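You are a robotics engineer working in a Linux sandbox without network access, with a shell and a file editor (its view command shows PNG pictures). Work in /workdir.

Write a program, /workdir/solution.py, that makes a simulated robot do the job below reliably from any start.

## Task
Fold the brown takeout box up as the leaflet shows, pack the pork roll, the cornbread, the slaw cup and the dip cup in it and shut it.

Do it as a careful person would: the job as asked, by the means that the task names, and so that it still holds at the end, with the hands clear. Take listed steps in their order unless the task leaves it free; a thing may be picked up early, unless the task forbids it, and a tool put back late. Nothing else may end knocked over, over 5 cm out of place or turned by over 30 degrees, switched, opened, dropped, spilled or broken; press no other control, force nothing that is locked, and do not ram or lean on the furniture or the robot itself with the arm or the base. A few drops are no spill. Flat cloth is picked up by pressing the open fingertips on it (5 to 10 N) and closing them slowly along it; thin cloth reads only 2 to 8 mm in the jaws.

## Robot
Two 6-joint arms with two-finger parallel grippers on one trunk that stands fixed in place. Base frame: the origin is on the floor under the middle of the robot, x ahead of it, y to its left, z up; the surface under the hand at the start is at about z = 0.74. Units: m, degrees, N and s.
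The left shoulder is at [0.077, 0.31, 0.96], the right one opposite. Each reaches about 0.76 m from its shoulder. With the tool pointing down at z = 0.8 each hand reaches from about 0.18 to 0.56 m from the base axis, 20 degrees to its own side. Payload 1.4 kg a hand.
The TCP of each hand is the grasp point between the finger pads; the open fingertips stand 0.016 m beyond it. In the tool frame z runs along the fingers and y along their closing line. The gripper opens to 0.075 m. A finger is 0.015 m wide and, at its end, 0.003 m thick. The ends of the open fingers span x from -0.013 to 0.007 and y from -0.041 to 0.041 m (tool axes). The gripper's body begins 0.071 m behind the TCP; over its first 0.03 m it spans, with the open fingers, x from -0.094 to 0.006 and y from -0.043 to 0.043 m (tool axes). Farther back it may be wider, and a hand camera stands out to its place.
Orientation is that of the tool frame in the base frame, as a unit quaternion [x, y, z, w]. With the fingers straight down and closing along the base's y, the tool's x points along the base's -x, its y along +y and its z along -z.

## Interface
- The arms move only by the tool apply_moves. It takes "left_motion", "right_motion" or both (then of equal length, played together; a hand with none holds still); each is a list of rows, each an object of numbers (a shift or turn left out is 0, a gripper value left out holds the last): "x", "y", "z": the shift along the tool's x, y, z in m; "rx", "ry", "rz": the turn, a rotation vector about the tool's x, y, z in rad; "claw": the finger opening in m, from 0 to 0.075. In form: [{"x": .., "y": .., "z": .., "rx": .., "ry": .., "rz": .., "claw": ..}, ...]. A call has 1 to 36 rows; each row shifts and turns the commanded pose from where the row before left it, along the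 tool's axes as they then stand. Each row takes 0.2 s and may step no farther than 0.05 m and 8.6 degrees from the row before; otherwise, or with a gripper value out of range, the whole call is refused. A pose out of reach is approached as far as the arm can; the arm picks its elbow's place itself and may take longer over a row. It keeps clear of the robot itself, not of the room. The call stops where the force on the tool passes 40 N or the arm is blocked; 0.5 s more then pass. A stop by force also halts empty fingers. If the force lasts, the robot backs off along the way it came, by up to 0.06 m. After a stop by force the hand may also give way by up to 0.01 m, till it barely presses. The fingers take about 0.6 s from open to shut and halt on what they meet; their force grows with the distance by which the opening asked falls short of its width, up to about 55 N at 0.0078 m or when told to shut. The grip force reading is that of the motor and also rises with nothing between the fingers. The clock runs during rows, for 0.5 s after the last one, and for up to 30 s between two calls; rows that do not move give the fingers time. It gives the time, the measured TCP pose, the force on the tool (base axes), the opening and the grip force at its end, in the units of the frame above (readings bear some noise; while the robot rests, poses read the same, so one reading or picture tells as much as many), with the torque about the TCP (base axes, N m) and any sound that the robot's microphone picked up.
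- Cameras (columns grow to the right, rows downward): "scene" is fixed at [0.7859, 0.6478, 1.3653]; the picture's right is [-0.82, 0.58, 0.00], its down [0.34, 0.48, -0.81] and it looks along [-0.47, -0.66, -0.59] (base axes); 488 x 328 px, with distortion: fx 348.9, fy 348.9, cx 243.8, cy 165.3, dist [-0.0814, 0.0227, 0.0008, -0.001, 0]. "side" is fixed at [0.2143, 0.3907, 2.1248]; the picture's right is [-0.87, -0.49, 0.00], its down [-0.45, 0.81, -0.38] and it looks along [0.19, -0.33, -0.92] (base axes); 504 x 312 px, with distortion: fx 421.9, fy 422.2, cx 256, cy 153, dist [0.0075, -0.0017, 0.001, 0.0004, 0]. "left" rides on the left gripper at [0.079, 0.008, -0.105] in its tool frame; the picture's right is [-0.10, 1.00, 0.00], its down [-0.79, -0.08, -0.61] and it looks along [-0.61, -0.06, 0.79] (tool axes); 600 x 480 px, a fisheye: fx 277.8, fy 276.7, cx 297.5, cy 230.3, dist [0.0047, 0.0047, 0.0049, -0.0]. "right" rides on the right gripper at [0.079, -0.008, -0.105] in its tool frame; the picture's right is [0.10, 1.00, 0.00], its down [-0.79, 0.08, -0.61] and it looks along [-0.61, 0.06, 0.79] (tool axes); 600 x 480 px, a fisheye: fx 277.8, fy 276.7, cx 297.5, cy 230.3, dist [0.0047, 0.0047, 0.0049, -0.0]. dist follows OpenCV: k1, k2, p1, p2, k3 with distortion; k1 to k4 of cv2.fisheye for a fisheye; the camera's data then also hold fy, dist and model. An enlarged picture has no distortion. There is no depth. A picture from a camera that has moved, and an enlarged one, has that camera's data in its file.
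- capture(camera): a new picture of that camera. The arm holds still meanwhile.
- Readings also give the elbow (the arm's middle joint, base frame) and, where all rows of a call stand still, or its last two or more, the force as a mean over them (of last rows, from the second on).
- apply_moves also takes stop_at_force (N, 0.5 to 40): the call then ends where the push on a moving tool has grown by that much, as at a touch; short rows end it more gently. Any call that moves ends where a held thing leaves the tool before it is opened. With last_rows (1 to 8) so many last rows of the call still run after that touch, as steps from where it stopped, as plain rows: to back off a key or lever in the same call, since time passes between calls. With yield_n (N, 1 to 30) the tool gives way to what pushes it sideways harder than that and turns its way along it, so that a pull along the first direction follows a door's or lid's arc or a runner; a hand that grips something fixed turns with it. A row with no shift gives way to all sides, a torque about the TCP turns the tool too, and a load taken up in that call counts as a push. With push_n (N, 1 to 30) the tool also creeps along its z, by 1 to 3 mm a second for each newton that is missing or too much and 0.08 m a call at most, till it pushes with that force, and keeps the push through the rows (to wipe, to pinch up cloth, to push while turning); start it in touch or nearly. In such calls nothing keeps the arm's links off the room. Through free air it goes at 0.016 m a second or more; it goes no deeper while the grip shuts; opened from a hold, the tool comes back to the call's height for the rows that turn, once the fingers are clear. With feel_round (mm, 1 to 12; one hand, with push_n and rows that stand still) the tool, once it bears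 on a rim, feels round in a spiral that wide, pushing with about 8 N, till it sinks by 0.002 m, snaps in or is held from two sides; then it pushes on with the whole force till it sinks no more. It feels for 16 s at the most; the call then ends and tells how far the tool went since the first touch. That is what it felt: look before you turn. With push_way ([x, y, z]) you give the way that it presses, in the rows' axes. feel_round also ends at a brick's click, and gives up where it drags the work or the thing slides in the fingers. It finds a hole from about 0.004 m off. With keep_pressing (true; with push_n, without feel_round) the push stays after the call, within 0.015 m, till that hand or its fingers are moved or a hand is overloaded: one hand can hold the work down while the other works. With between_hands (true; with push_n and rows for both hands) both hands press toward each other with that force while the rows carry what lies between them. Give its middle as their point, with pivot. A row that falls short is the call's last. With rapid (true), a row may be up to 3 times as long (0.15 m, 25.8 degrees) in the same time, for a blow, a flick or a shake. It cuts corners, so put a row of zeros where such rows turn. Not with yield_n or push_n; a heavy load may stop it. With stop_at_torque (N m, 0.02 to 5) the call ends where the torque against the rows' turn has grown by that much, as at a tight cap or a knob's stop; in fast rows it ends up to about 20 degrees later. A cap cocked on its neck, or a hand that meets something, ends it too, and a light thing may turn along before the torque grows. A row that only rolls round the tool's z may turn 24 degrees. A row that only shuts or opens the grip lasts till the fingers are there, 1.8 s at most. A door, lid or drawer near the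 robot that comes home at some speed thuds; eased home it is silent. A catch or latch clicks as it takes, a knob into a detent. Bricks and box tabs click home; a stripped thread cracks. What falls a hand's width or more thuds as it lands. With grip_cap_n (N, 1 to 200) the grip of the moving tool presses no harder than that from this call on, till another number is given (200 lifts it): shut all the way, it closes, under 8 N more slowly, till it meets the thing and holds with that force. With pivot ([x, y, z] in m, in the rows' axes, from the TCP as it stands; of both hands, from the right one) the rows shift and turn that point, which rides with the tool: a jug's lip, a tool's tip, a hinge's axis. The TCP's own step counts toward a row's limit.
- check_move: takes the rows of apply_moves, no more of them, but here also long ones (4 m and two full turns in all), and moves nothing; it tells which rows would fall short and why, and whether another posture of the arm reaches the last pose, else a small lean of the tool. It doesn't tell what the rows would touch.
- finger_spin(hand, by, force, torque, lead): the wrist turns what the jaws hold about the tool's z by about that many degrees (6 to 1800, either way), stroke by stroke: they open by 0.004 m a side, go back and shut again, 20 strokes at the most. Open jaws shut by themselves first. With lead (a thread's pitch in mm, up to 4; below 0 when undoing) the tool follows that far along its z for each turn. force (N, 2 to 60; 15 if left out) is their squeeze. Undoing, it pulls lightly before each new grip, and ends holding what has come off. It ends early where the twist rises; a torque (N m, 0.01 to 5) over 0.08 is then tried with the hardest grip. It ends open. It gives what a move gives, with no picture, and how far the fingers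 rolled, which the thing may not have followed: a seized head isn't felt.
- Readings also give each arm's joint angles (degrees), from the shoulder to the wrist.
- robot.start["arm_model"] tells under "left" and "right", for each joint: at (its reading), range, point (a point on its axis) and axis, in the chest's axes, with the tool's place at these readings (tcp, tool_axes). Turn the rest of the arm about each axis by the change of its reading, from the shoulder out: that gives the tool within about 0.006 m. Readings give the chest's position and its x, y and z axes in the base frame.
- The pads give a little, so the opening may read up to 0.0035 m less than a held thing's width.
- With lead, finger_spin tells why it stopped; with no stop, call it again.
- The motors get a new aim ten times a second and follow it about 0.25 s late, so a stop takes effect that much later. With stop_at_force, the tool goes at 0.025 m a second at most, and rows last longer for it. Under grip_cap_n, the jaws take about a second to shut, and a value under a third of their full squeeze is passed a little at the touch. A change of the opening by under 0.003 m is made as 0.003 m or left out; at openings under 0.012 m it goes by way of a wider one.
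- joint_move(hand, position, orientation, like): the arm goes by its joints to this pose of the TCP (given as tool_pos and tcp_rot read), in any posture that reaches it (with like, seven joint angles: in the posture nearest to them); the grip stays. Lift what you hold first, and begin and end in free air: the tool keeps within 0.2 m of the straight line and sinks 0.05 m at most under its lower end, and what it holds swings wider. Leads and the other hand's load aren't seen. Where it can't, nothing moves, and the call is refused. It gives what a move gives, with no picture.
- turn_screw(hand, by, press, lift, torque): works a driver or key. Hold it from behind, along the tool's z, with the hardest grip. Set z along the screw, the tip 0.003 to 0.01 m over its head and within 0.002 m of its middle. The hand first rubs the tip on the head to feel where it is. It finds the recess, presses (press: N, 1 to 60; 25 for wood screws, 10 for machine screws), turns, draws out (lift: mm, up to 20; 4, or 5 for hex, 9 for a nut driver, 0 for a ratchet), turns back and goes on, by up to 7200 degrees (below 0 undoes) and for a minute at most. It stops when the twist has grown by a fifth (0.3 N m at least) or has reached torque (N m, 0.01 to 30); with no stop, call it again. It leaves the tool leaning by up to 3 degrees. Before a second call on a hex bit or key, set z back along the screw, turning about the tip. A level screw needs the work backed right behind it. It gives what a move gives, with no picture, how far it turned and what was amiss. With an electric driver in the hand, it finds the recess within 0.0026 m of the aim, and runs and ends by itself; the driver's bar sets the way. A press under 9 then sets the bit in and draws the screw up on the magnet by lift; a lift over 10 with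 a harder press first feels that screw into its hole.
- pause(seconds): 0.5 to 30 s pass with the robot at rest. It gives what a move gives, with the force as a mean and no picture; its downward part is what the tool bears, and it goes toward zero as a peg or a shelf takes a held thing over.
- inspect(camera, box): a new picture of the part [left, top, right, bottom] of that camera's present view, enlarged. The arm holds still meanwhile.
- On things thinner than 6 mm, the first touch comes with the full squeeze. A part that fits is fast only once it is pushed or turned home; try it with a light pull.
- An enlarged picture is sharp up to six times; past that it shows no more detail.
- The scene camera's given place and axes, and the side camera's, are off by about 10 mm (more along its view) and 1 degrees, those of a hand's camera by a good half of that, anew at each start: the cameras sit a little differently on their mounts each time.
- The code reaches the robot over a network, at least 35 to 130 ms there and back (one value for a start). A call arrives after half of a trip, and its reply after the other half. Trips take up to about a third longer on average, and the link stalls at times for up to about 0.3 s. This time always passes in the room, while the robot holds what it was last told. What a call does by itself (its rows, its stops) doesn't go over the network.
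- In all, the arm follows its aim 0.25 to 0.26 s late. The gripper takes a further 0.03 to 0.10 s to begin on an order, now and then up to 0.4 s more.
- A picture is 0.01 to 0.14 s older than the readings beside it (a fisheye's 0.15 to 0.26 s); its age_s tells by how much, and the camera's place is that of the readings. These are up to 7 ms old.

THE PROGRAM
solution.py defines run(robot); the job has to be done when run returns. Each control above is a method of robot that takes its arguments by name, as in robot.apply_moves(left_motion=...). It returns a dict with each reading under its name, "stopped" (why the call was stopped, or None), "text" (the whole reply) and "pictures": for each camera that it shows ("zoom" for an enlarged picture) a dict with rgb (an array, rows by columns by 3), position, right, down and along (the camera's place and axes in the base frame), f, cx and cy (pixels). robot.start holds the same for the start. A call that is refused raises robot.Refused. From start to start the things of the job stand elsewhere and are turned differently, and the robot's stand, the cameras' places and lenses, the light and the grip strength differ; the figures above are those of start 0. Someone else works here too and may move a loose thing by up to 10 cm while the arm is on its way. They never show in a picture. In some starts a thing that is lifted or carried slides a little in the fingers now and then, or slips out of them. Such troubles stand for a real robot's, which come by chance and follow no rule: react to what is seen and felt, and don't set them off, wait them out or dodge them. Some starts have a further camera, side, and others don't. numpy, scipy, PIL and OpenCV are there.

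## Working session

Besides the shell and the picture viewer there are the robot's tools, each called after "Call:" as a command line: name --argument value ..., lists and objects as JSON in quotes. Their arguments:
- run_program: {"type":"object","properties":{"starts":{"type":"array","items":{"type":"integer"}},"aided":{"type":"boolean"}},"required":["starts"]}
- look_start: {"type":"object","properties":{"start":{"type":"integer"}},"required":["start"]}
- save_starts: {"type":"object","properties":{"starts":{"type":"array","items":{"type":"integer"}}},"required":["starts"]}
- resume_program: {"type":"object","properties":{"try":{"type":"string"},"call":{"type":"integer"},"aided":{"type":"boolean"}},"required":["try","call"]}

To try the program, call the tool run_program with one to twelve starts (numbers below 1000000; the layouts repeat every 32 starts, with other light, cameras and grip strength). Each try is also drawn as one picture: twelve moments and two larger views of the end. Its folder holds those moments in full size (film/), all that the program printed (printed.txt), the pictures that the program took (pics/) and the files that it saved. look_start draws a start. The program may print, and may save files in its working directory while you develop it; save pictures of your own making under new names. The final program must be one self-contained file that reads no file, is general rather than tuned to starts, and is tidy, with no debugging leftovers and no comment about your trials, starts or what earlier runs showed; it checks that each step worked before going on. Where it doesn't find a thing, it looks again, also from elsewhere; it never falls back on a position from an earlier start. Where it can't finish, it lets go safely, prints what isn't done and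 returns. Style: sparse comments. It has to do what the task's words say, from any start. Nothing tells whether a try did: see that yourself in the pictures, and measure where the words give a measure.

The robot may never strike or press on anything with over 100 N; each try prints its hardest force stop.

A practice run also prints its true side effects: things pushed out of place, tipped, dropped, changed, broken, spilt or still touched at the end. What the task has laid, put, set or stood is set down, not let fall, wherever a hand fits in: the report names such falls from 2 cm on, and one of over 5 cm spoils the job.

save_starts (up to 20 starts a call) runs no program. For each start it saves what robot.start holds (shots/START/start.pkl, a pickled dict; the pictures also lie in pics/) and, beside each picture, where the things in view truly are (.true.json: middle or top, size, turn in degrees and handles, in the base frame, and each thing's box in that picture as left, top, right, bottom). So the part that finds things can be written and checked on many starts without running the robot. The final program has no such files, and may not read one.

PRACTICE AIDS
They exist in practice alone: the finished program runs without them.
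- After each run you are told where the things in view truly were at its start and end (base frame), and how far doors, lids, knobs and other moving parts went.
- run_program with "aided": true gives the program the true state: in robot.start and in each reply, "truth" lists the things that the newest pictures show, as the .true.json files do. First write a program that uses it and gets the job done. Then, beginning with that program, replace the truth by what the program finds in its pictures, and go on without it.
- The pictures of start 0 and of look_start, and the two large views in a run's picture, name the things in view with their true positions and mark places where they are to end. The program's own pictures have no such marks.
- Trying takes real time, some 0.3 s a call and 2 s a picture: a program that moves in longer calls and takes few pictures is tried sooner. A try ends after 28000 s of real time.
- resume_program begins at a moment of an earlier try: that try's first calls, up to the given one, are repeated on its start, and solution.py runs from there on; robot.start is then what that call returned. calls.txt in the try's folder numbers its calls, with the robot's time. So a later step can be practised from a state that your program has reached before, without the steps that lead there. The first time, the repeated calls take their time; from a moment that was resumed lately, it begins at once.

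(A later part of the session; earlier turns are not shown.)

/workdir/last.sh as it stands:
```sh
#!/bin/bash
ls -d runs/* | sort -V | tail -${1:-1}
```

Call:
resume_program --try "025_start17" --call 41 --aided true

```text
start 17: the program ran to its end; ended at 160 s after 52 calls; force stops 3, the hardest at 40 N; side effects: none; picture: runs/035_start17/film.png
truly, at the start (base frame, m): brown takeout box middle [0.412, -0.213, 0.741], turned 175.0 degrees; pork roll middle [0.495, 0.037, 0.759], turned -2.0 degrees; brown takeout box inside top [0.412, -0.215, 0.743], turned 175.0 degrees; cornbread middle [0.349, 0.072, 0.757], turned 54.0 degrees; slaw cup middle [0.577, 0.185, 0.76], turned -172.0 degrees; dip cup middle [0.459, 0.211, 0.756], turned 15.0 degrees; brown takeout box right side middle [0.285, -0.203, 0.741], turned to 0.0 degrees (shut 90.0, open 0.0); brown takeout box right front ear middle [0.294, -0.086, 0.741], turned to -0.0 degrees (shut 90.0, open 0.0); brown takeout box front wall middle [0.422, -0.095, 0.741], turned to -0.0 degrees (shut 90.0, open 0.0); brown takeout box wall top middle [0.424, -0.066, 0.741], turned to -0.0 degrees (shut 90.0, open 0.0); brown takeout box right back ear middle [0.275, -0.32, 0.741], turned to 0.0 degrees (shut 90.0, open 0.0); brown takeout box inner wall middle [0.426, -0.036, 0.741], turned to -0.0 degrees (shut 90.0, open 0.0); brown takeout box back wall middle [0.403, -0.331, 0.741], turned to -0.0 degrees (shut 90.0, open 0.0); brown takeout box left side middle [0.54, -0.223, 0.741], turned to 0.0 degrees (shut 90.0, open 0.0); brown takeout box left front ear middle [0.549, -0.106, 0.741], turned to -0.0 degrees (shut 90.0, open 0.0); brown takeout box right lid wing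 middle [0.276, -0.438, 0.741], turned to 0.0 degrees (shut 90.0, open 0.0)
truly, at the end (base frame, m): brown takeout box middle [0.446, -0.212, 0.741], turned 175.0 degrees; pork roll middle [0.495, 0.037, 0.759], turned -2.0 degrees; brown takeout box inside top [0.446, -0.214, 0.743], turned 175.0 degrees; cornbread middle [0.349, 0.072, 0.757], turned 54.0 degrees; slaw cup middle [0.577, 0.185, 0.76], turned -172.0 degrees; dip cup middle [0.459, 0.211, 0.756], turned 15.0 degrees; brown takeout box right side middle [0.319, -0.2, 0.742], turned to 1.3 degrees (shut 90.0, open 0.0); brown takeout box right back ear middle [0.308, -0.317, 0.742], turned to 0.2 degrees (shut 90.0, open 0.0); brown takeout box right front ear middle [0.33, -0.083, 0.742], turned to 0.1 degrees (shut 90.0, open 0.0); brown takeout box back wall middle [0.436, -0.33, 0.741], turned to 0.0 degrees (shut 90.0, open 0.0); brown takeout box front wall middle [0.457, -0.094, 0.742], turned to 0.0 degrees (shut 90.0, open 0.0); brown takeout box wall top middle [0.46, -0.064, 0.742], turned to 0.0 degrees (shut 90.0, open 0.0); brown takeout box inner wall middle [0.463, -0.035, 0.742], turned to 0.0 degrees (shut 90.0, open 0.0); brown takeout box right lid wing middle [0.308, -0.435, 0.742], turned to 0.1 degrees (shut 90.0, open 0.0); brown takeout box lid middle [0.425, -0.442, 0.741], turned to -0.0 degrees (shut 90.0, open 0.0); brown takeout box left side middle [0.574, -0.224, 0.742], turned to 0.1 degrees (shut 90.0, open 0.0)
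truly, parts that move: brown takeout box right side turns from 90 (shut) to 0 (open) degrees: 0 at the start, 0 to 13.9 on the way, 1.3 at the end; brown takeout box right front ear turns from 90 (shut) to 0 (open) degrees: -0 at the start, -0 to 0.1 on the way, 0.1 at the end; brown takeout box front wall turns from 90 (shut) to 0 (open) degrees: -0 at the start, -0 to 0.1 on the way, 0 at the end; brown takeout box wall top turns from 90 (shut) to 0 (open) degrees: -0 at the start, -0 to -0 on the way, 0 at the end; brown takeout box right back ear turns from 90 (shut) to 0 (open) degrees: 0 at the start, 0 to 0.2 on the way, 0.2 at the end; brown takeout box inner wall turns from 90 (shut) to 0 (open) degrees: -0 at the start, -0 to -0 on the way, 0 at the end; brown takeout box back wall turns from 90 (shut) to 0 (open) degrees: -0 at the start, -0 to 0.1 on the way, 0 at the end; brown takeout box left side turns from 90 (shut) to 0 (open) degrees: 0 at the start, 0 to 0.1 on the way, 0.1 at the end
```

```bash
cd /workdir && cat $(./last.sh)/log.txt | sed 's/  */ /g' | cut -c1-220; tail -3 $(./last.sh)/printed.txt
```

```text
15 1 [ 37.3 32.1 125.2 31.7 -12.1 -47.2]
touch A (-17.7 0.2 3.5) B (59.3 0.1 1.6) phi -1.4 w 75.0 F [1. 0. 2.] [412 -213 741 175 t0] 
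H A (-17.2 -3.2 1.4) B (59.8 -3.3 -0.1) phi -1.1 w 75.0 F [ 8. 1. 23.] [412 -213 741 175 t0] 
close A (-15.0 -3.4 1.5) B (54.5 -2.9 -0.1) phi -1.3 w 67.5 F [ 6. -0. 21.] [411 -213 741 175 t0] 
roll3 A (-15.2 -3.5 1.6) B (53.4 -2.9 4.5) phi 2.4 w 66.6 F [ 9. -1. 23.] [411 -213 741 176 t0] rs=5
roll9 A (-16.1 -4.0 1.2) B (51.7 -3.4 10.5) phi 7.8 w 66.4 F [10. 1. 22.] [411 -213 741 176 t0] rs=12
-15 1 [ 21.9 17. 142.5 12.6 12.9 -64. ]
touch A (-18.0 -0.3 3.5) B (59.0 -0.3 1.1) phi -1.8 w 75.0 F [ 1. -1. 3.] [413 -215 741 176 t0] 
H A (-18.8 -0.3 3.3) B (58.1 -0.0 1.0) phi -1.7 w 75.0 F [ 9. -0. 23.] [413 -215 741 176 t0] 
NOTE right stopped in row 1 (right hand): the force on the tool passed its limit at 40 N (the readings are from after the stop); the commanded pose is now the measured one
close A (-13.3 0.3 3.3) B (54.8 0.6 1.9) phi -1.2 w 66.1 F [-0. 0. -1.] [412 -215 741 176 t0] rs=1
NOTE right stopped in row 1 (right hand): the force on the tool passed its limit at 40 N (the readings are from after the stop); the commanded pose is now the measured one
roll3 A (-22.3 -0.3 3.4) B (48.9 -0.4 3.2) phi -0.1 w 69.2 F [2. 0. 1.] [420 -215 741 175 t0] rs=1
roll9 A (-29.7 -1.5 3.4) B (40.3 -0.8 10.3) phi 5.7 w 68.3 F [10. -0. 22.] [425 -215 741 175 t0] rs=1
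0 -1 [ 11.8 18.9 142. 17.7 -0.4 106.2]
touch A (-17.8 -6.1 3.3) B (59.0 -6.0 1.1) phi -1.7 w 74.8 F [1. 2. 4.] [424 -215 741 175 t0] rs=1
H A (-19.9 -4.0 3.2) B (56.5 -4.6 0.3) phi -2.2 w 74.5 F [ 8. 3. 22.] [425 -215 741 175 t0] rs=1
close A (-18.8 -4.0 3.0) B (53.1 -4.5 0.2) phi -2.2 w 70.0 F [ 6. 1. 22.] [424 -215 741 175 t0] rs=1
roll3 A (-19.4 -4.3 3.2) B (52.5 -5.0 5.3) phi 1.6 w 70.0 F [11. 2. 22.] [424 -215 741 175 t0] rs=6
roll9 A (-20.1 -4.4 3.5) B (50.7 -5.0 12.8) phi 7.5 w 69.4 F [11. 1. 25.] [425 -215 741 175 t0] rs=14
-15 -1 [ 2.5 21.6 144.7 10.4 14.7 97.1]
touch A (-18.4 -0.6 3.4) B (58.6 -0.6 1.0) phi -1.8 w 75.0 F [1. 0. 4.] [426 -214 741 175 t0] 
H A (-19.4 2.1 2.5) B (57.5 1.6 0.0) phi -1.8 w 75.0 F [ 6. 2. 27.] [426 -214 741 175 t0] 
close A (-18.7 2.1 2.4) B (56.4 1.4 0.1) phi -1.8 w 73.1 F [ 6. 2. 26.] [425 -214 741 175 t0] 
roll3 A (-19.5 1.7 2.4) B (40.5 0.2 3.1) phi 0.6 w 58.0 F [ 5. 0. 19.] [427 -214 741 175 t0] 
roll9 A (-19.2 1.5 2.8) B (26.6 0.0 6.7) phi 4.9 w 44.0 F [ 8. 0. 20.] [427 -214 741 175 t0] 
15 -1 [ 21.1 22.2 134.2 28.9 -14.2 116.3]
touch A (-18.1 -0.7 3.5) B (58.9 -0.9 1.5) phi -1.5 w 75.0 F [2. 2. 2.] [430 -213 741 175 t0] 
H A (-20.4 -0.1 3.5) B (55.7 -0.8 1.1) phi -1.9 w 74.2 F [10. 3. 21.] [431 -213 741 175 t0] 
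close A (-19.6 -0.3 3.4) B (52.9 -0.9 0.9) phi -1.9 w 70.6 F [ 8. 2. 20.] [431 -213 741 175 t0] 
NOTE right stopped in row 1 (right hand): the force on the tool passed its limit at 40 N (the readings are from after the stop); the commanded pose is now the measured one
roll3 A (-16.3 0.7 3.7) B (54.6 0.5 3.8) phi 0.1 w 68.9 F [-1. -1. 0.] [434 -212 741 175 t0] rs=1
roll9 A (-36.8 -2.4 3.6) B (35.3 -2.9 9.4) phi 4.6 w 70.3 F [ 9. 1. 21.] [449 -212 741 175 t0] rs=1
```

```bash
cd /workdir; ls; ls runs | tail -5; wc -l dev/*.py
```

```text
blank.png
dev
geo.py
last.sh
lay.py
log.txt
m.png
m2.png
mk.sh
mont.py
obs.pkl
ov.py
pics
res.sh
runs
shots
solution.py
start0
t.py
t2.py
031_start17
032_start17
033_start17
034_start17
035_start17
  173 dev/act.py
  199 dev/cal.py
   25 dev/cam.py
  144 dev/core.py
   48 dev/dbg.py
   16 dev/lib0.py
   75 dev/lib1.py
  125 dev/model.py
   73 dev/vis.py
   19 dev/x1.py
  897 total
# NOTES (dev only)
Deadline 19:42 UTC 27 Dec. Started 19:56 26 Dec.
```

```bash
cd /workdir; cat dev/core.py dev/model.py
```

```text
import time

import cv2
import numpy as np
from scipy.optimize import least_squares
from scipy.spatial.transform import Rotation as Rot

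TABLE = 0.74
CARD = 0.003
UP = np.array([0.0, 0.0, 1.0])
ZERO = np.zeros(3)
TIP = np.array([0.0, 0.0, 0.016])
WRIST = np.array([0.0447, 0.0, 0.182])
UPPER, FORE, HAND = 0.264, 0.2522, 0.074
GAINS = np.array([80.0, 80, 80, 10, 10, 10])
LIMITS = np.array([[-148, -88, 2, -88, -88, -118], [173, 118, 175, 88, 88, 118]])
SIDE = {'left': 1, 'right': -1}


def vec(*v):
    return np.array(v, float)


def norm(v):
    return np.linalg.norm(v, axis=-1)


def unit(v):
    v = np.asarray(v, float)
    return v / np.maximum(norm(v), 1e-12)[..., None]


def expm(v):
    return cv2.Rodrigues(np.asarray(v, float))[0]


def logm(R):
    return Rot.from_matrix(R).as_rotvec()


def sind(a):
    return np.sin(np.radians(a))


def cosd(a):
    return np.cos(np.radians(a))


def about(k, a):
    R = np.zeros(np.shape(a) + (3, 3))
    i, j = (k + 1) % 3, (k + 2) % 3
    R[..., k, k] = 1
    R[..., i, i] = R[..., j, j] = cosd(a)
    R[..., j, i] = sind(a)
    R[..., i, j] = -R[..., j, i]
    return R


def rx(a):
    return about(0, a)


def ry(a):
    return about(1, a)


def rz(a):
    return about(2, a)


def hor(az):
    return rz(az)[..., 0]


def lean(az, tilt):
    """Direction that is tilted from straight down toward the azimuth."""
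    return (rz(az) @ ry(180 - np.asarray(tilt)))[..., 2]


def frame(z, x):
    """Tool axes from the fingers' direction and the camera's side."""
    z = unit(z)
    y = unit(np.cross(z, x))
    return np.stack([np.cross(y, z), y, z + 0 * y], -1)


def azimuth(v):
    return np.degrees(np.arctan2(v[..., 1], v[..., 0]))


def wrap(a):
    return (a + 180) % 360 - 180


def shoulder(name):
    return vec(0.06, 0.3 * SIDE[name], 0.96)


def ik(name, tip, R):
    """Joint angles for fingertip poses, and the reach left over."""
    w = tip - R @ WRIST - shoulder(name)
    a = azimuth(w)
    L = rz(-a) @ R
    yaw = np.degrees(np.arcsin(np.clip(L[..., 1, 2], -1, 1)))
    pitch = np.degrees(np.arctan2(L[..., 0, 2], L[..., 2, 2])) % 360
    r = norm(w[..., :2]) - 0.02 - HAND * sind(pitch)
    h = w[..., 2] - HAND * cosd(pitch)
    d = np.hypot(r, h)
    el = np.arccos(np.clip((d * d - UPPER ** 2 - FORE ** 2) / (2 * UPPER * FORE), -1, 1))
    sh = np.degrees(np.arctan2(r, h) - np.arctan2(FORE * np.sin(el), UPPER + FORE * np.cos(el)))
    el = np.degrees(el) + 13.76
    roll = azimuth((rx(yaw) @ ry(-pitch) @ L)[..., 0])
    return np.stack([a, sh, el, pitch - sh - el, yaw, roll], -1), UPPER + FORE - d


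def links(name, q):
    """Shoulder, elbow, wrist joints and fingertip, and the tool's axes."""
    a, sh, el, bend, yaw, roll = np.moveaxis(q, -1, 0)
    A = rz(a)
    pts = [shoulder(name) + A[..., 0] * 0.02]
    for length, angle in ((UPPER, sh), (FORE, sh + el - 13.76), (HAND, sh + el + bend)):
        pts.append(pts[-1] + (A @ ry(angle))[..., 2] * length)
    R = A @ ry(sh + el + bend) @ rx(-yaw) @ rz(roll)
    return pts + [pts[-1] + R @ WRIST], R


def fk(name, q):
    pts, R = links(name, q)
    return pts[-1], R


def jacobian(name, q):
    """Fingertip shift and turn for each joint's turn."""
    pts, R = links(name, q)
    A = rz(q[0])
    axes = [UP, A[:, 1], A[:, 1], A[:, 1], -A @ ry(q[1] + q[2] + q[3])[:, 0], R[:, 2]]
    points = [shoulder(name), *pts[:4], pts[3]]
    return np.array([np.r_[np.cross(a, pts[4] - p), a] for a, p in zip(axes, points)]).T


def leeway(name, tip, R):
    """Degrees to the nearest joint limit, with the reach counted alike."""
    q, reach = ik(name, tip, R)
    return np.minimum(np.minimum(q - LIMITS[0], LIMITS[1] - q).min(-1), reach * 600)


def mirrored(points):
    return [(-x, y) for x, y in points[::-1]]


def both_halves(points):
    return points + mirrored(points)


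def make_panels():
    """Parent, hinge point, way out from the hinge and outline of each panel on the flat blank."""
    ear = [(104.8, 88.3), (152.5, 88.3), (152.5, 128), (142.3, 147.7), (104.8, 147.7)]
    wing = [(97, 150.7), (106, 152.4), (115, 158.7), (124, 169), (133, 182.7), (141.5, 200.4), (141.5, 293), (97, 310)]
    side = [(101.6, -88.8), (154.4, -88.8), (154.4, 88.8), (101.6, 88.8)]
    table = {
        'base': (None, (0, 0), (0, 1), both_halves([(101.6, -91.5), (101.6, 91.8)])),
        'front': ('base', (0, -91.5), (0, -1), both_halves([(102.6, -144.6), (102.6, -91.5)])),
        'top': ('front', (0, -144.6), (0, -1), both_halves([(99, -151.3), (99, -144.6)])),
        'inner': ('top', (0, -151.3), (0, -1), both_halves([(95.9, -202), (98.7, -151.3)])),
        'back': ('base', (0, 91.8), (0, 1), both_halves([(101.1, 91.8), (101.1, 144.7)])),
        'lid': ('back', (0, 144.7), (0, 1), both_halves([(97.2, 144.7), (97.2, 317.6)])),
        'flap': ('lid', (0, 317.6), (0, 1), both_halves([(91.5, 317.6), (80, 362)])),
    }
    for name, s, turn in (('near', 1, list), ('far', -1, mirrored)):
        table[name] = 'base', (s * 101.6, 0), (s, 0), turn(side)
        table[name + ' back ear'] = name, (s * 128.6, 88.3), (0, 1), turn(ear)
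        table[name + ' front ear'] = name, (s * 128.6, -88.3), (0, -1), turn([(x, -y) for x, y in ear[::-1]])
        table[name + ' wing'] = 'lid', (s * 97, 230), (s, 0), turn(wing)
    return {name: (parent, vec(*hinge, 0) / 1000, vec(*out, 0), np.c_[outline, np.zeros(len(outline))] / 1000)
            for name, (parent, hinge, out, outline) in table.items()}


PANELS = make_panels()


class Box:
    def __init__(self, x, y, yaw, angles=None):
        self.set(x, y, yaw)
        self.angles = dict.fromkeys(PANELS, 0.0) | (angles or {})

    def set(self, x, y, yaw):
        self.c, self.yaw, self.R = vec(x, y, TABLE), yaw, rz(yaw)

    def w(self, *p):
        return self.c + self.R @ np.array(p, float).ravel()

    def b(self, p):
        return (p - self.c) @ self.R

    def bent(self, angles):
        return Box(*self.c[:2], self.yaw, self.angles | angles)

    def place(self, name):
        """Turn and shift that carry the panel from the flat blank to where it is."""
        parent, hinge, out, _ = PANELS[name]
        if parent is None:
            return self.R, self.c + UP * CARD / 2
        R, t = self.place(parent)
        turned = R @ expm(np.cross(out, UP) * np.radians(self.angles[name]))
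        return turned, t + (R - turned) @ hinge

    def hinge(self, name):
        """Middle of the hinge, and the panel's axes: out from the hinge, along it, off the inner face."""
        R, t = self.place(name)
        _, hinge, out, _ = PANELS[name]
        return t + R @ hinge, R @ np.stack([out, np.cross(UP, out), UP], 1)

    def slabs(self, skip=()):
        out = []
        for name, (_, _, _, outline) in PANELS.items():
            if name not in skip:
                R, t = self.place(name)
                low, high = outline.min(0), outline.max(0)
                out.append((t + R @ (low + high) / 2, R, (high - low + UP * CARD) / 2))
        return out


def hand_balls(width):
    """Balls that fill the hand, in the tool's axes from the fingertip; the tips come first."""
    balls = []
    for depth, count in ((2, 2), (8, 3), (15, 3), (23, 4), (32, 4), (43, 4), (55, 4), (68, 4)):
        r = max(1.5, np.interp(depth, (0, 28, 68), (2, 6.5, 23.5)) / 2)
        for x in np.linspace(6 - r, -7 - 0.93 * depth + r, count):
            balls += [(x, s * (width * 500 + r), -depth, r) for s in (1, -1)]
    balls += [(x, y, -88, 15) for x in (-8, -32, -56, -80) for y in (-30, 0, 30)]
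    balls += [(-45, 0, -125, 32), (-45, 0, -160, 32), (85, 0, -130, 24)] + [(x, 0, -132, 8) for x in (5, 25, 45)]
    return np.array(balls) / 1000


def arm_balls(name, tip, R, width):
    balls = hand_balls(width)
    centres = [tip[..., None, :] + balls[:, :3] @ np.swapaxes(R, -1, -2)]
    pts = links(name, ik(name, tip, R)[0])[0]
    spots = ((2, 1, 0.055), (2, 0.5, 0.04), (2, 0, 0.045), (1, 0.8, 0.035), (1, 0.6, 0.035), (1, 0.4, 0.04), (1, 0.2, 0.045), (1, 0, 0.05))
    centres += [(pts[i] + f * (pts[i + 1] - pts[i]))[..., None, :] for i, f, _ in spots]
    return np.concatenate(centres, -2), np.r_[balls[:, 3], [r for _, _, r in spots]]


def slab_gap(centres, radii, slabs):
    gap = np.full(centres.shape[:-2], 1.0)
    for middle, R, half in slabs:
        d = np.abs((centres - middle) @ R) - half
        gap = np.minimum(gap, (norm(np.maximum(d, 0)) + np.minimum(d.max(-1), 0) - radii).min(-1))
    return gap


def ball_gap(centres, radii, others, other_radii):
    flat = centres.reshape(-1, 3)
    square = (flat ** 2).sum(1)[:, None] + (others ** 2).sum(1) - 2 * flat @ others.T
    gap = (np.sqrt(np.maximum(square, 0)) - other_radii).min(1)
    return (gap.reshape(centres.shape[:-1]) - radii).min(-1)


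def jut(R, way, width=0.0):
    """How far the chisel-shaped tips stand out that way from the point between them."""
    d = way @ R
    return np.maximum(0.006 * d[..., 0], -0.007 * d[..., 0]) + (width / 2 + 0.002) * np.abs(d[..., 1])


def lowest(R, width=0.0):
    return jut(R, -UP, width)


TRUNK = [(vec(0.03, 0, 0.89), np.eye(3), vec(0.11, 0.42, 0.035))]
```

```bash
cd /workdir; cat dev/cal.py dev/act.py
```

```text
CAL_SIGMA = np.array([1, 1.5, 2, 4, 3, 3] + [0.012] * 3 + [0.008] * 3 + [0.008, 0.008, 0.012] + [0.02] * 3 + [0.002, 0.001, 0.002] + [1.5, 1.5, 3, 3])


class Arm:
    point = np.zeros(3)

    def __init__(self, robot, name):
        self.robot, self.name = robot, name
        self.cal = np.zeros(len(CAL_SIGMA))
        self.read(robot.start)
        self.cmd = self.raw
        self.claw = self.width
        p, R = campose(robot.start['pictures'][name])
        self.mount = self.raw[1].T @ (p - self.raw[0]), self.raw[1].T @ R
        self.views, self.tips = [], []
        self.bias, self.goal = np.zeros(6), self.raw

    def read(self, r):
        n = self.name
        if n + '_tool_pos' in r:
            R = Rot.from_quat(r[n + '_tcp_rot']).as_matrix()
            self.raw = np.array(r[n + '_tool_pos']) + R @ TIP, R
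            self.force = np.array(r[n + '_wrist_force'])
            self.width = r[n + '_gripper_width']
            self.last = r

    def offsets(self, q, cal):
        pts, R = links(self.name, q)
        mass = pts[4] - R @ vec(0.04, 0, 0.13)
        out = hor(q[0])
        arm = [(mass - p) @ out for p in pts[:3]] + [(mass - pts[3]) @ np.cross(UP, out)]
        return cal[:6] + np.r_[0, cal[21:25] * arm / 0.3, 0]

    def from_joints(self, q, cal):
        p, R = fk(self.name, q + self.offsets(q, cal))
        B, s = expm(cal[9:12]), shoulder(self.name)
        return s + B @ (p + R @ cal[18:21] - s) + cal[6:9], B @ R

    def true(self, pose):
        p, R = self.from_joints(ik(self.name, *pose)[0], self.cal)
        return p + R @ self.point, R

    def reading(self, tip, R):
        cal = self.cal
        B, s = expm(cal[9:12]), shoulder(self.name)
        tip, R = tip - R @ self.point, B.T @ R
        q = ik(self.name, s + B.T @ (tip - cal[6:9] - s) - R @ cal[18:21], R)[0]
        return fk(self.name, q - self.offsets(q - cal[:6], cal))

    def lens(self, cal):
        p, R = self.mount
        return p + R @ cal[12:15] - cal[18:21], R @ expm(cal[15:18])

    def joints_of(self, pic):
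        p, R = campose(pic)
        R = R @ self.mount[1].T
        return ik(self.name, p - R @ self.mount[0], R)[0]

    def camera(self, q, cal=None):
        cal = self.cal if cal is None else cal
        p, R = self.from_joints(q, cal)
        cp, cR = self.lens(cal)
        return p + R @ cp, R @ cR

    def tip_pixel(self, pic, y, cal, back=0.0):
        cp, cR = self.lens(cal)
        return project(pic, (vec(0.0055, y, -back) - cp) @ cR)

    @property
    def pos(self):
        return self.true(self.raw)[0]

    @property
    def aim(self):
        return self.true(self.cmd)

    @property
    def push(self):
        """Force that the soft joints put on the fingertip."""
        q = ik(self.name, *self.raw)[0]
        lag = wrap(ik(self.name, *self.cmd)[0] - q) - self.bias
        weight = vec(1, 1, 1, 4, 4, 4)
        J = jacobian(self.name, q)
        J = J[:3].T + np.cross(J[3:].T, self.raw[1] @ self.point)
        return np.linalg.lstsq(J * weight[:, None], GAINS * np.radians(lag) * weight, rcond=None)[0]

    def target(self, tip, R, force=(0, 0, 0), torque=(0, 0, 0)):
        q = ik(self.name, *self.reading(np.asarray(tip, float), R))[0]
        return fk(self.name, q + self.bias + np.degrees(jacobian(self.name, q).T @ np.r_[force, torque + np.cross(R @ self.point, force)] / GAINS))

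    def rows(self, way, step, turn):
        """Rows through waypoints (tip, axes[, force, torque, claw, least rows]); None keeps the last."""
        rows = []
        p, R = self.cmd
        for point in way:
            tip, axes, force, torque, claw, least = tuple(point) + (None, None, ZERO, ZERO, None, 1)[len(point):]
            p1, R1 = self.target(tip, axes, force, torque)
            p0, R0, rv = p, R, logm(R.T @ R1)
            shift = norm(p1 - R1 @ TIP - p0 + R0 @ TIP)
            n = max(least, int(np.ceil(max(shift / step, np.degrees(norm(rv)) / turn))))
            for i in range(1, n + 1):
                pn, Rn = p0 + (p1 - p0) * i / n, R0 @ expm(rv * i / n)
                d = R.T @ (pn - Rn @ TIP - p + R @ TIP)
                rows.append(dict(zip(('x', 'y', 'z', 'rx', 'ry', 'rz'), map(float, np.r_[d, rv / n]))))
                p, R = pn, Rn
            if claw is not None:
                rows[-n]['claw'] = self.claw = float(claw)
        return rows, (p, R)

    def send(self, rows, **kw):
        self.short = False
        for i in range(0, len(rows), 36):
            r = self.robot.apply_moves(**{self.name + '_motion': rows[i:i + 36]}, **kw)
            self.read(r)
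            if notes(r): log('NOTE', self.name, notes(r))
            self.short = bool(r['stopped']) or 'out of reach' in r['text']
            if self.short:
                self.cmd = self.raw
                return False
        return True

    def bearable(self, point):
        """The share of a waypoint's load under which the tool still counts as following."""
        tip, R, force, torque = point[:4]
        lag = norm(self.target(tip, R, force, torque)[0] - self.target(tip, R)[0])
        return min(1.0, 0.09 / max(lag, 1e-6))

    def path(self, way, step=0.03, turn=7.5, claw=None, hold=0, **kw):
        rows, end = self.rows(way, step, turn)
        rows += [{} for _ in range(hold)]
        if claw is not None:
            rows[0]['claw'] = self.claw = float(claw)
        self.goal = way[-1][:2]
        if self.send(rows, **kw):
            self.cmd = end
        return not self.short

    def grip(self, claw, cap=200, hold=2):
        self.claw = float(claw)
        return self.send([{'claw': self.claw}] + [{} for _ in range(hold)], grip_cap_n=cap)

    def go(self, tip, R=None, force=(0, 0, 0), torque=(0, 0, 0), **kw):
        return self.path([(tip, self.goal[1] if R is None else R, force, torque)], **kw)

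    def by(self, d, **kw):
        return self.go(self.goal[0] + d, **kw)

    def settle(self, n=3, tol=0.001):
        for _ in range(n):
            p, R = self.true(self.raw)
            if np.linalg.norm(self.goal[0] - p) < tol and np.linalg.norm(logm(self.goal[1] @ R.T)) < 0.015:
                break
            self.bias = np.clip(self.bias + 0.9 * wrap(ik(self.name, *self.reading(*self.goal))[0] - ik(self.name, *self.raw)[0]), -2, 2)
            self.go(*self.goal)


def take_view(arm, box, dbg=None):
    pic = arm.robot.capture(camera=arm.name)['pictures'][arm.name]
    q = arm.joints_of(pic)
    p, R = arm.camera(q)
    t, Rc, n, rms = fit_flat(pic, box.b(p), box.R.T @ R, dbg=dbg)
    if n >= 70:
        arm.views.append((q, t, Rc))
    if arm.width > 0.07:
        for y in (arm.width / 2 + 0.0013, -arm.width / 2 - 0.0013):
            g = arm.tip_pixel(pic, y, arm.cal)
            uv = fingertip(pic, g, g - arm.tip_pixel(pic, y, arm.cal, 0.01))
            if uv is not None:
                arm.tips.append((y, uv))
    arm.pic = {k: v for k, v in pic.items() if k != 'rgb'}
    return n


def calibrate(arms, box):
    n = len(CAL_SIGMA)
    start = vec(*box.c[:2], box.yaw)

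    def residuals(x):
        b = Box(*(start + x[:3] * [0.02, 0.02, 3]))
        out = [x]
        for i, arm in enumerate(arms):
            cal = x[3 + i * n:3 + (i + 1) * n] * CAL_SIGMA
            tip = -arm.mount[0] @ arm.mount[1]
            for q, t, Rc in arm.views:
                p, R = arm.camera(q, cal)
                out += [(p + R @ tip - b.w(t + Rc @ tip)) / 0.0008, logm(R @ (b.R @ Rc).T) / 0.004]
            for s in (1, -1):
                seen = [(y, *uv) for y, uv in arm.tips if y * s > 0]
                if seen:
                    y, u, v = np.median(seen, 0)
                    out.append((arm.tip_pixel(arm.pic, y, cal) - [u, v]) / 0.3)
        return np.concatenate(out)

    x = least_squares(residuals, np.r_[0, 0, 0, np.concatenate([a.cal / CAL_SIGMA for a in arms])], max_nfev=6).x
    fit = least_squares(residuals, x, loss='soft_l1', f_scale=2, max_nfev=8)
    box.set(*(start + fit.x[:3] * [0.02, 0.02, 3]))
    for i, arm in enumerate(arms):
        arm.cal = fit.x[3 + i * n:3 + (i + 1) * n] * CAL_SIGMA
    return np.sqrt(np.mean(fit.fun[len(x):] ** 2))


def park(a):
    a.bias *= 0
    travel(a, vec(0.25, 0.42 * SIDE[a.name], 0.93), frame(lean(0, 10), hor(180)))


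def travel(a, tip, R, z=0.88, claw=None):
    a.bias *= 0
    p0, R0 = a.aim
    up = vec(*p0[:2], max(p0[2], z)); over = vec(*tip[:2], max(tip[2], z))
    q0, q1 = ik(a.name, up, R0)[0], ik(a.name, over, R)[0]
    if min(leeway(a.name, up, R0), leeway(a.name, over, R)) < 3 and z > 0.83:
        return travel(a, tip, R, z - 0.015, claw)
    way = [(up, R0)]; n = max(1, int(np.abs(q1 - q0).max() / 15))
    for i in range(1, n + 1):
        way.append((up + (over - up) * i / n, fk(a.name, q0 + (q1 - q0) * i / n)[1]))
    return a.path(way + [(tip, R)], claw=claw, step=0.04, turn=8.3)


def postures(name, tip, tilts=(0, 10, 20, 30, 40, 50), step=20):
    """Tool axes all round, as seen from the shoulder."""
    az = azimuth(tip - shoulder(name))
    grid = np.array([(a, t, r) for t in tilts for a in (np.arange(-180, 180, 360 / max(1, round(t * 0.6)))) for r in range(-180, 180, step)], float)
    return rz(az + grid[:, 0]) @ ry(-grid[:, 1]) @ rz(grid[:, 2] - grid[:, 0]) @ np.diag([-1.0, 1, -1])


def coarse(centres, radii):
    keep = (radii > 0.0045) | (np.arange(len(radii)) == 0)
    return centres[..., keep, :], radii[keep]


def rate(name, Rs, steps, width=0.0, things=(), other=None, free=18):
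    """Room and leeway of each posture along steps of (tip, box, panels that the fingers may touch)."""
    lee = np.min([leeway(name, np.broadcast_to(tip, Rs.shape[:-1]), Rs) for tip, _, _ in steps], 0)
    ok = lee > 4
    room, apart = np.full(len(Rs), -1.0), np.full(len(Rs), -1.0)
    room[ok] = apart[ok] = 1
    for tip, box, touched in steps:
        ok &= room > -0.002
        if not ok.any():
            break
        C, r = arm_balls(name, np.broadcast_to(tip, Rs.shape[:-1])[ok], Rs[ok], width)
        flat = [n for n in PANELS if abs(box.place(n)[0][2, 2]) > 0.999 and box.hinge(n)[0][2] < TABLE + 0.004]
        gap = np.min([slab_gap(C, r, box.slabs(flat + list(touched)) + list(things)),
                      slab_gap(C[:, 56:], r[56:], box.slabs([n for n in PANELS if n not in touched])),
                      (C[:, 32:, 2] - r[32:]).min(1) - TABLE - CARD,
                      slab_gap(C, r, TRUNK) - 0.0], 0)
        room[ok] = np.minimum(room[ok], gap)
        if other is not None:
            apart[ok] = np.minimum(apart[ok], ball_gap(*coarse(C, r), *other))
    return lee, room, apart


def swept(name, R, tips, width=0.0):
    C, r = coarse(*arm_balls(name, np.array(tips), np.broadcast_to(R, (len(tips), 3, 3)), width))
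    return C.reshape(-1, 3), np.tile(r, len(tips))


def merit(lee, room, apart):
    return np.minimum(np.minimum(lee / 15, room / 0.015), apart / 0.04)


def give(name, tip, R):
    """How far the tool's aim must sink for each newton of downward push."""
    pts, R = links(name, ik(name, tip, R)[0])
    out = unit((pts[3] - shoulder(name)) * [1, 1, 0])
    arms = [((tip - p) * out).sum(-1) for p in pts[:3]] + [((tip - pts[3]) * np.cross(UP, out)).sum(-1)]
    return sum(a ** 2 / k for a, k in zip(arms, GAINS[1:5]))


def plan_pin(name, spots, boxes, things, other):
    best = None
    for spot in spots:
        Rs = postures(name, spot, step=30)
        tips = spot + UP * lowest(Rs)[:, None]
        lee, room, apart = rate(name, Rs, [(tips, b, ()) for b in boxes], 0, things, other)
        score = np.minimum(merit(lee, room, apart), 1) - 50 * give(name, tips, Rs)
        i = np.argmax(score)
        if best is None or score[i] > best[0]:
            best = score[i], tips[i], Rs[i], (lee[i], room[i] * 1000, apart[i] * 1000)
    return best


def pin(a, tip, R, N=25, side=(0, 0, 0)):
    travel(a, tip - R[:, 2] * 0.03, R, claw=0)
    a.go(tip + UP * 0.006); a.settle()
    N = next(n for n in np.arange(N, 3, -0.5) if norm(a.target(tip, R, -UP * n + side)[0] - a.target(tip, R)[0]) < 0.09)
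    log('pin force', N)
    a.go(tip - UP * 0.002, step=0.004)
    a.path([(tip, R, -UP * 4), (tip, R, -UP * N + side)], step=0.02)


def unpin(a):
    tip, R = a.goal
    a.path([(tip, R, -UP * 3), (tip + UP * 0.01, R), (tip - R[:, 2] * 0.05, R)], step=0.02)


def desc(name, tip, R, B):
    return 'z', np.round(R[:, 2] @ B.R, 2).tolist(), 'x', np.round(R[:, 0] @ B.R, 2).tolist(), 'q', ik(name, tip, R)[0].round(0)


def foods(r):
    return [(np.array(t['centre']), rz(t['yaw']), np.array(t['size']) / 2) for t in r['truth'] if t['name'] in ('pork roll', 'cornbread', 'slaw cup', 'dip cup')]


WIDE = 0.075


def span(name):
    _, hinge, out, outline = PANELS[name]
    return ((outline - hinge) @ out).max()


class Pinch:
    """One finger stands inside the crease while the other takes the panel's edge and rolls it up."""

    def __init__(self, box, name, along, pitch, flip, top=34, behind=0.03):
        O, self.M = box.bent({name: 0}).hinge(name)
        self.box, self.name, self.pitch, self.flip, self.top = box, name, pitch, flip, top
        self.angle, self.length = box.angles[name], span(name)
        self.behind = min(WIDE - 0.005 - self.length * cosd(self.angle), behind)
        self.foot = O + self.M @ vec(-self.behind, along, CARD / 2)

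    def axes(self, roll):
        return self.M @ ry(-roll) @ rx(self.pitch) @ frame(-UP, vec(0, self.flip, 0))

    def point(self, roll, width, lift=0.0, down=0.0, inward=0.0, share=0.0, twist=0.0):
        R = self.axes(roll)
        across = self.M @ ry(-roll) @ vec(width / 2 + 0.001, 0, 0)
        corner = R[:, 0] * (0.005 if self.pitch * self.flip < 0 else -0.006) * min(1, abs(self.pitch) / 5)
        force = self.M @ vec(-inward, 0, -down)
        torque = np.cross(corner + across * (2 * share - 1), force) - self.M[:, 1] * twist
        return self.foot + UP * lift + across - corner, R, force, torque

    def width(self, start, roll):
        return max(0.016, start - roll * 0.0001 * (1 + self.angle / 12))

    def rate(self, hand, things):
        lee, room = 99, 1
        for roll, width, lift in ((-3, WIDE, 0.06), (-3, WIDE, 0), (self.top / 2, 0.06, 0), (self.top, 0.05, 0), (self.top, WIDE, 0)):
            tip, R = self.point(roll, width, lift)[:2]
            a, b, _ = rate(hand, R[None], [(tip, self.box, (self.name,))], width, things)
            lee, room = min(lee, a[0]), min(room, b[0])
        return lee, room

    def run(self, a, N=22, H=6, cap=8, share=0.0):
        over = self.point(-1, WIDE, 0.02 + self.length * sind(self.angle))[:2]
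        if norm(over[0] - a.pos) > 0.07 or norm(logm(over[1] @ a.goal[1].T)) > 0.3:
            travel(a, *over, claw=WIDE)
        a.go(*self.point(-1, WIDE, 0.007)[:2], claw=WIDE)
        a.settle()
        a.go(*self.point(-1, WIDE, -0.002)[:2], step=0.005)
        k = a.bearable(self.point(-1, WIDE, 0, N, H, share))
        a.path([self.point(-1, WIDE, 0, N * k, 0, share) + (None, 2), self.point(-1, WIDE - 0.005, 0, N * k, H * k, share) + (0, 4)], step=0.045, turn=8, grip_cap_n=cap)
        w = a.width; s = f'k={k:.2f} close w={w * 1000:.1f} {(a.pos - self.point(-1, w)[0]) @ self.M * 1000} ' + tstr(a.last)
        way = [self.point(roll, self.width(w, roll), 0, N, H, 0, 0.2) for roll in np.linspace(3, self.top, 6)]
        way += [self.point(self.top, self.width(w, self.top), 0, N, H, 0, 0.2), self.point(self.top, WIDE, 0, N / 2) + (WIDE, 3), self.point(self.top / 2, WIDE, 0.01), self.point(0, WIDE, 0.065)]
        a.path(way, step=0.045, turn=8.3); log(self.name, s, 'end', tstr(a.last))


def plan_pinch(hand, box, name, things, alongs=(0,), **kw):
    best = None
    for along in alongs:
        for flip in (1, -1):
            for pitch in range(-40, 41, 10):
                p = Pinch(box, name, along, pitch, flip, **kw)
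                lee, room = p.rate(hand, things)
                score = min(lee / 15, room / 0.012, 1) - abs(pitch) / 200
                if best is None or score > best[0]:
                    best = score, p, lee, room
    log('plan', name, 'score %.2f' % best[0], best[1].pitch, best[1].flip, 'lee %.0f room %.0f' % (best[2], best[3] * 1000))
    return best[1]
```

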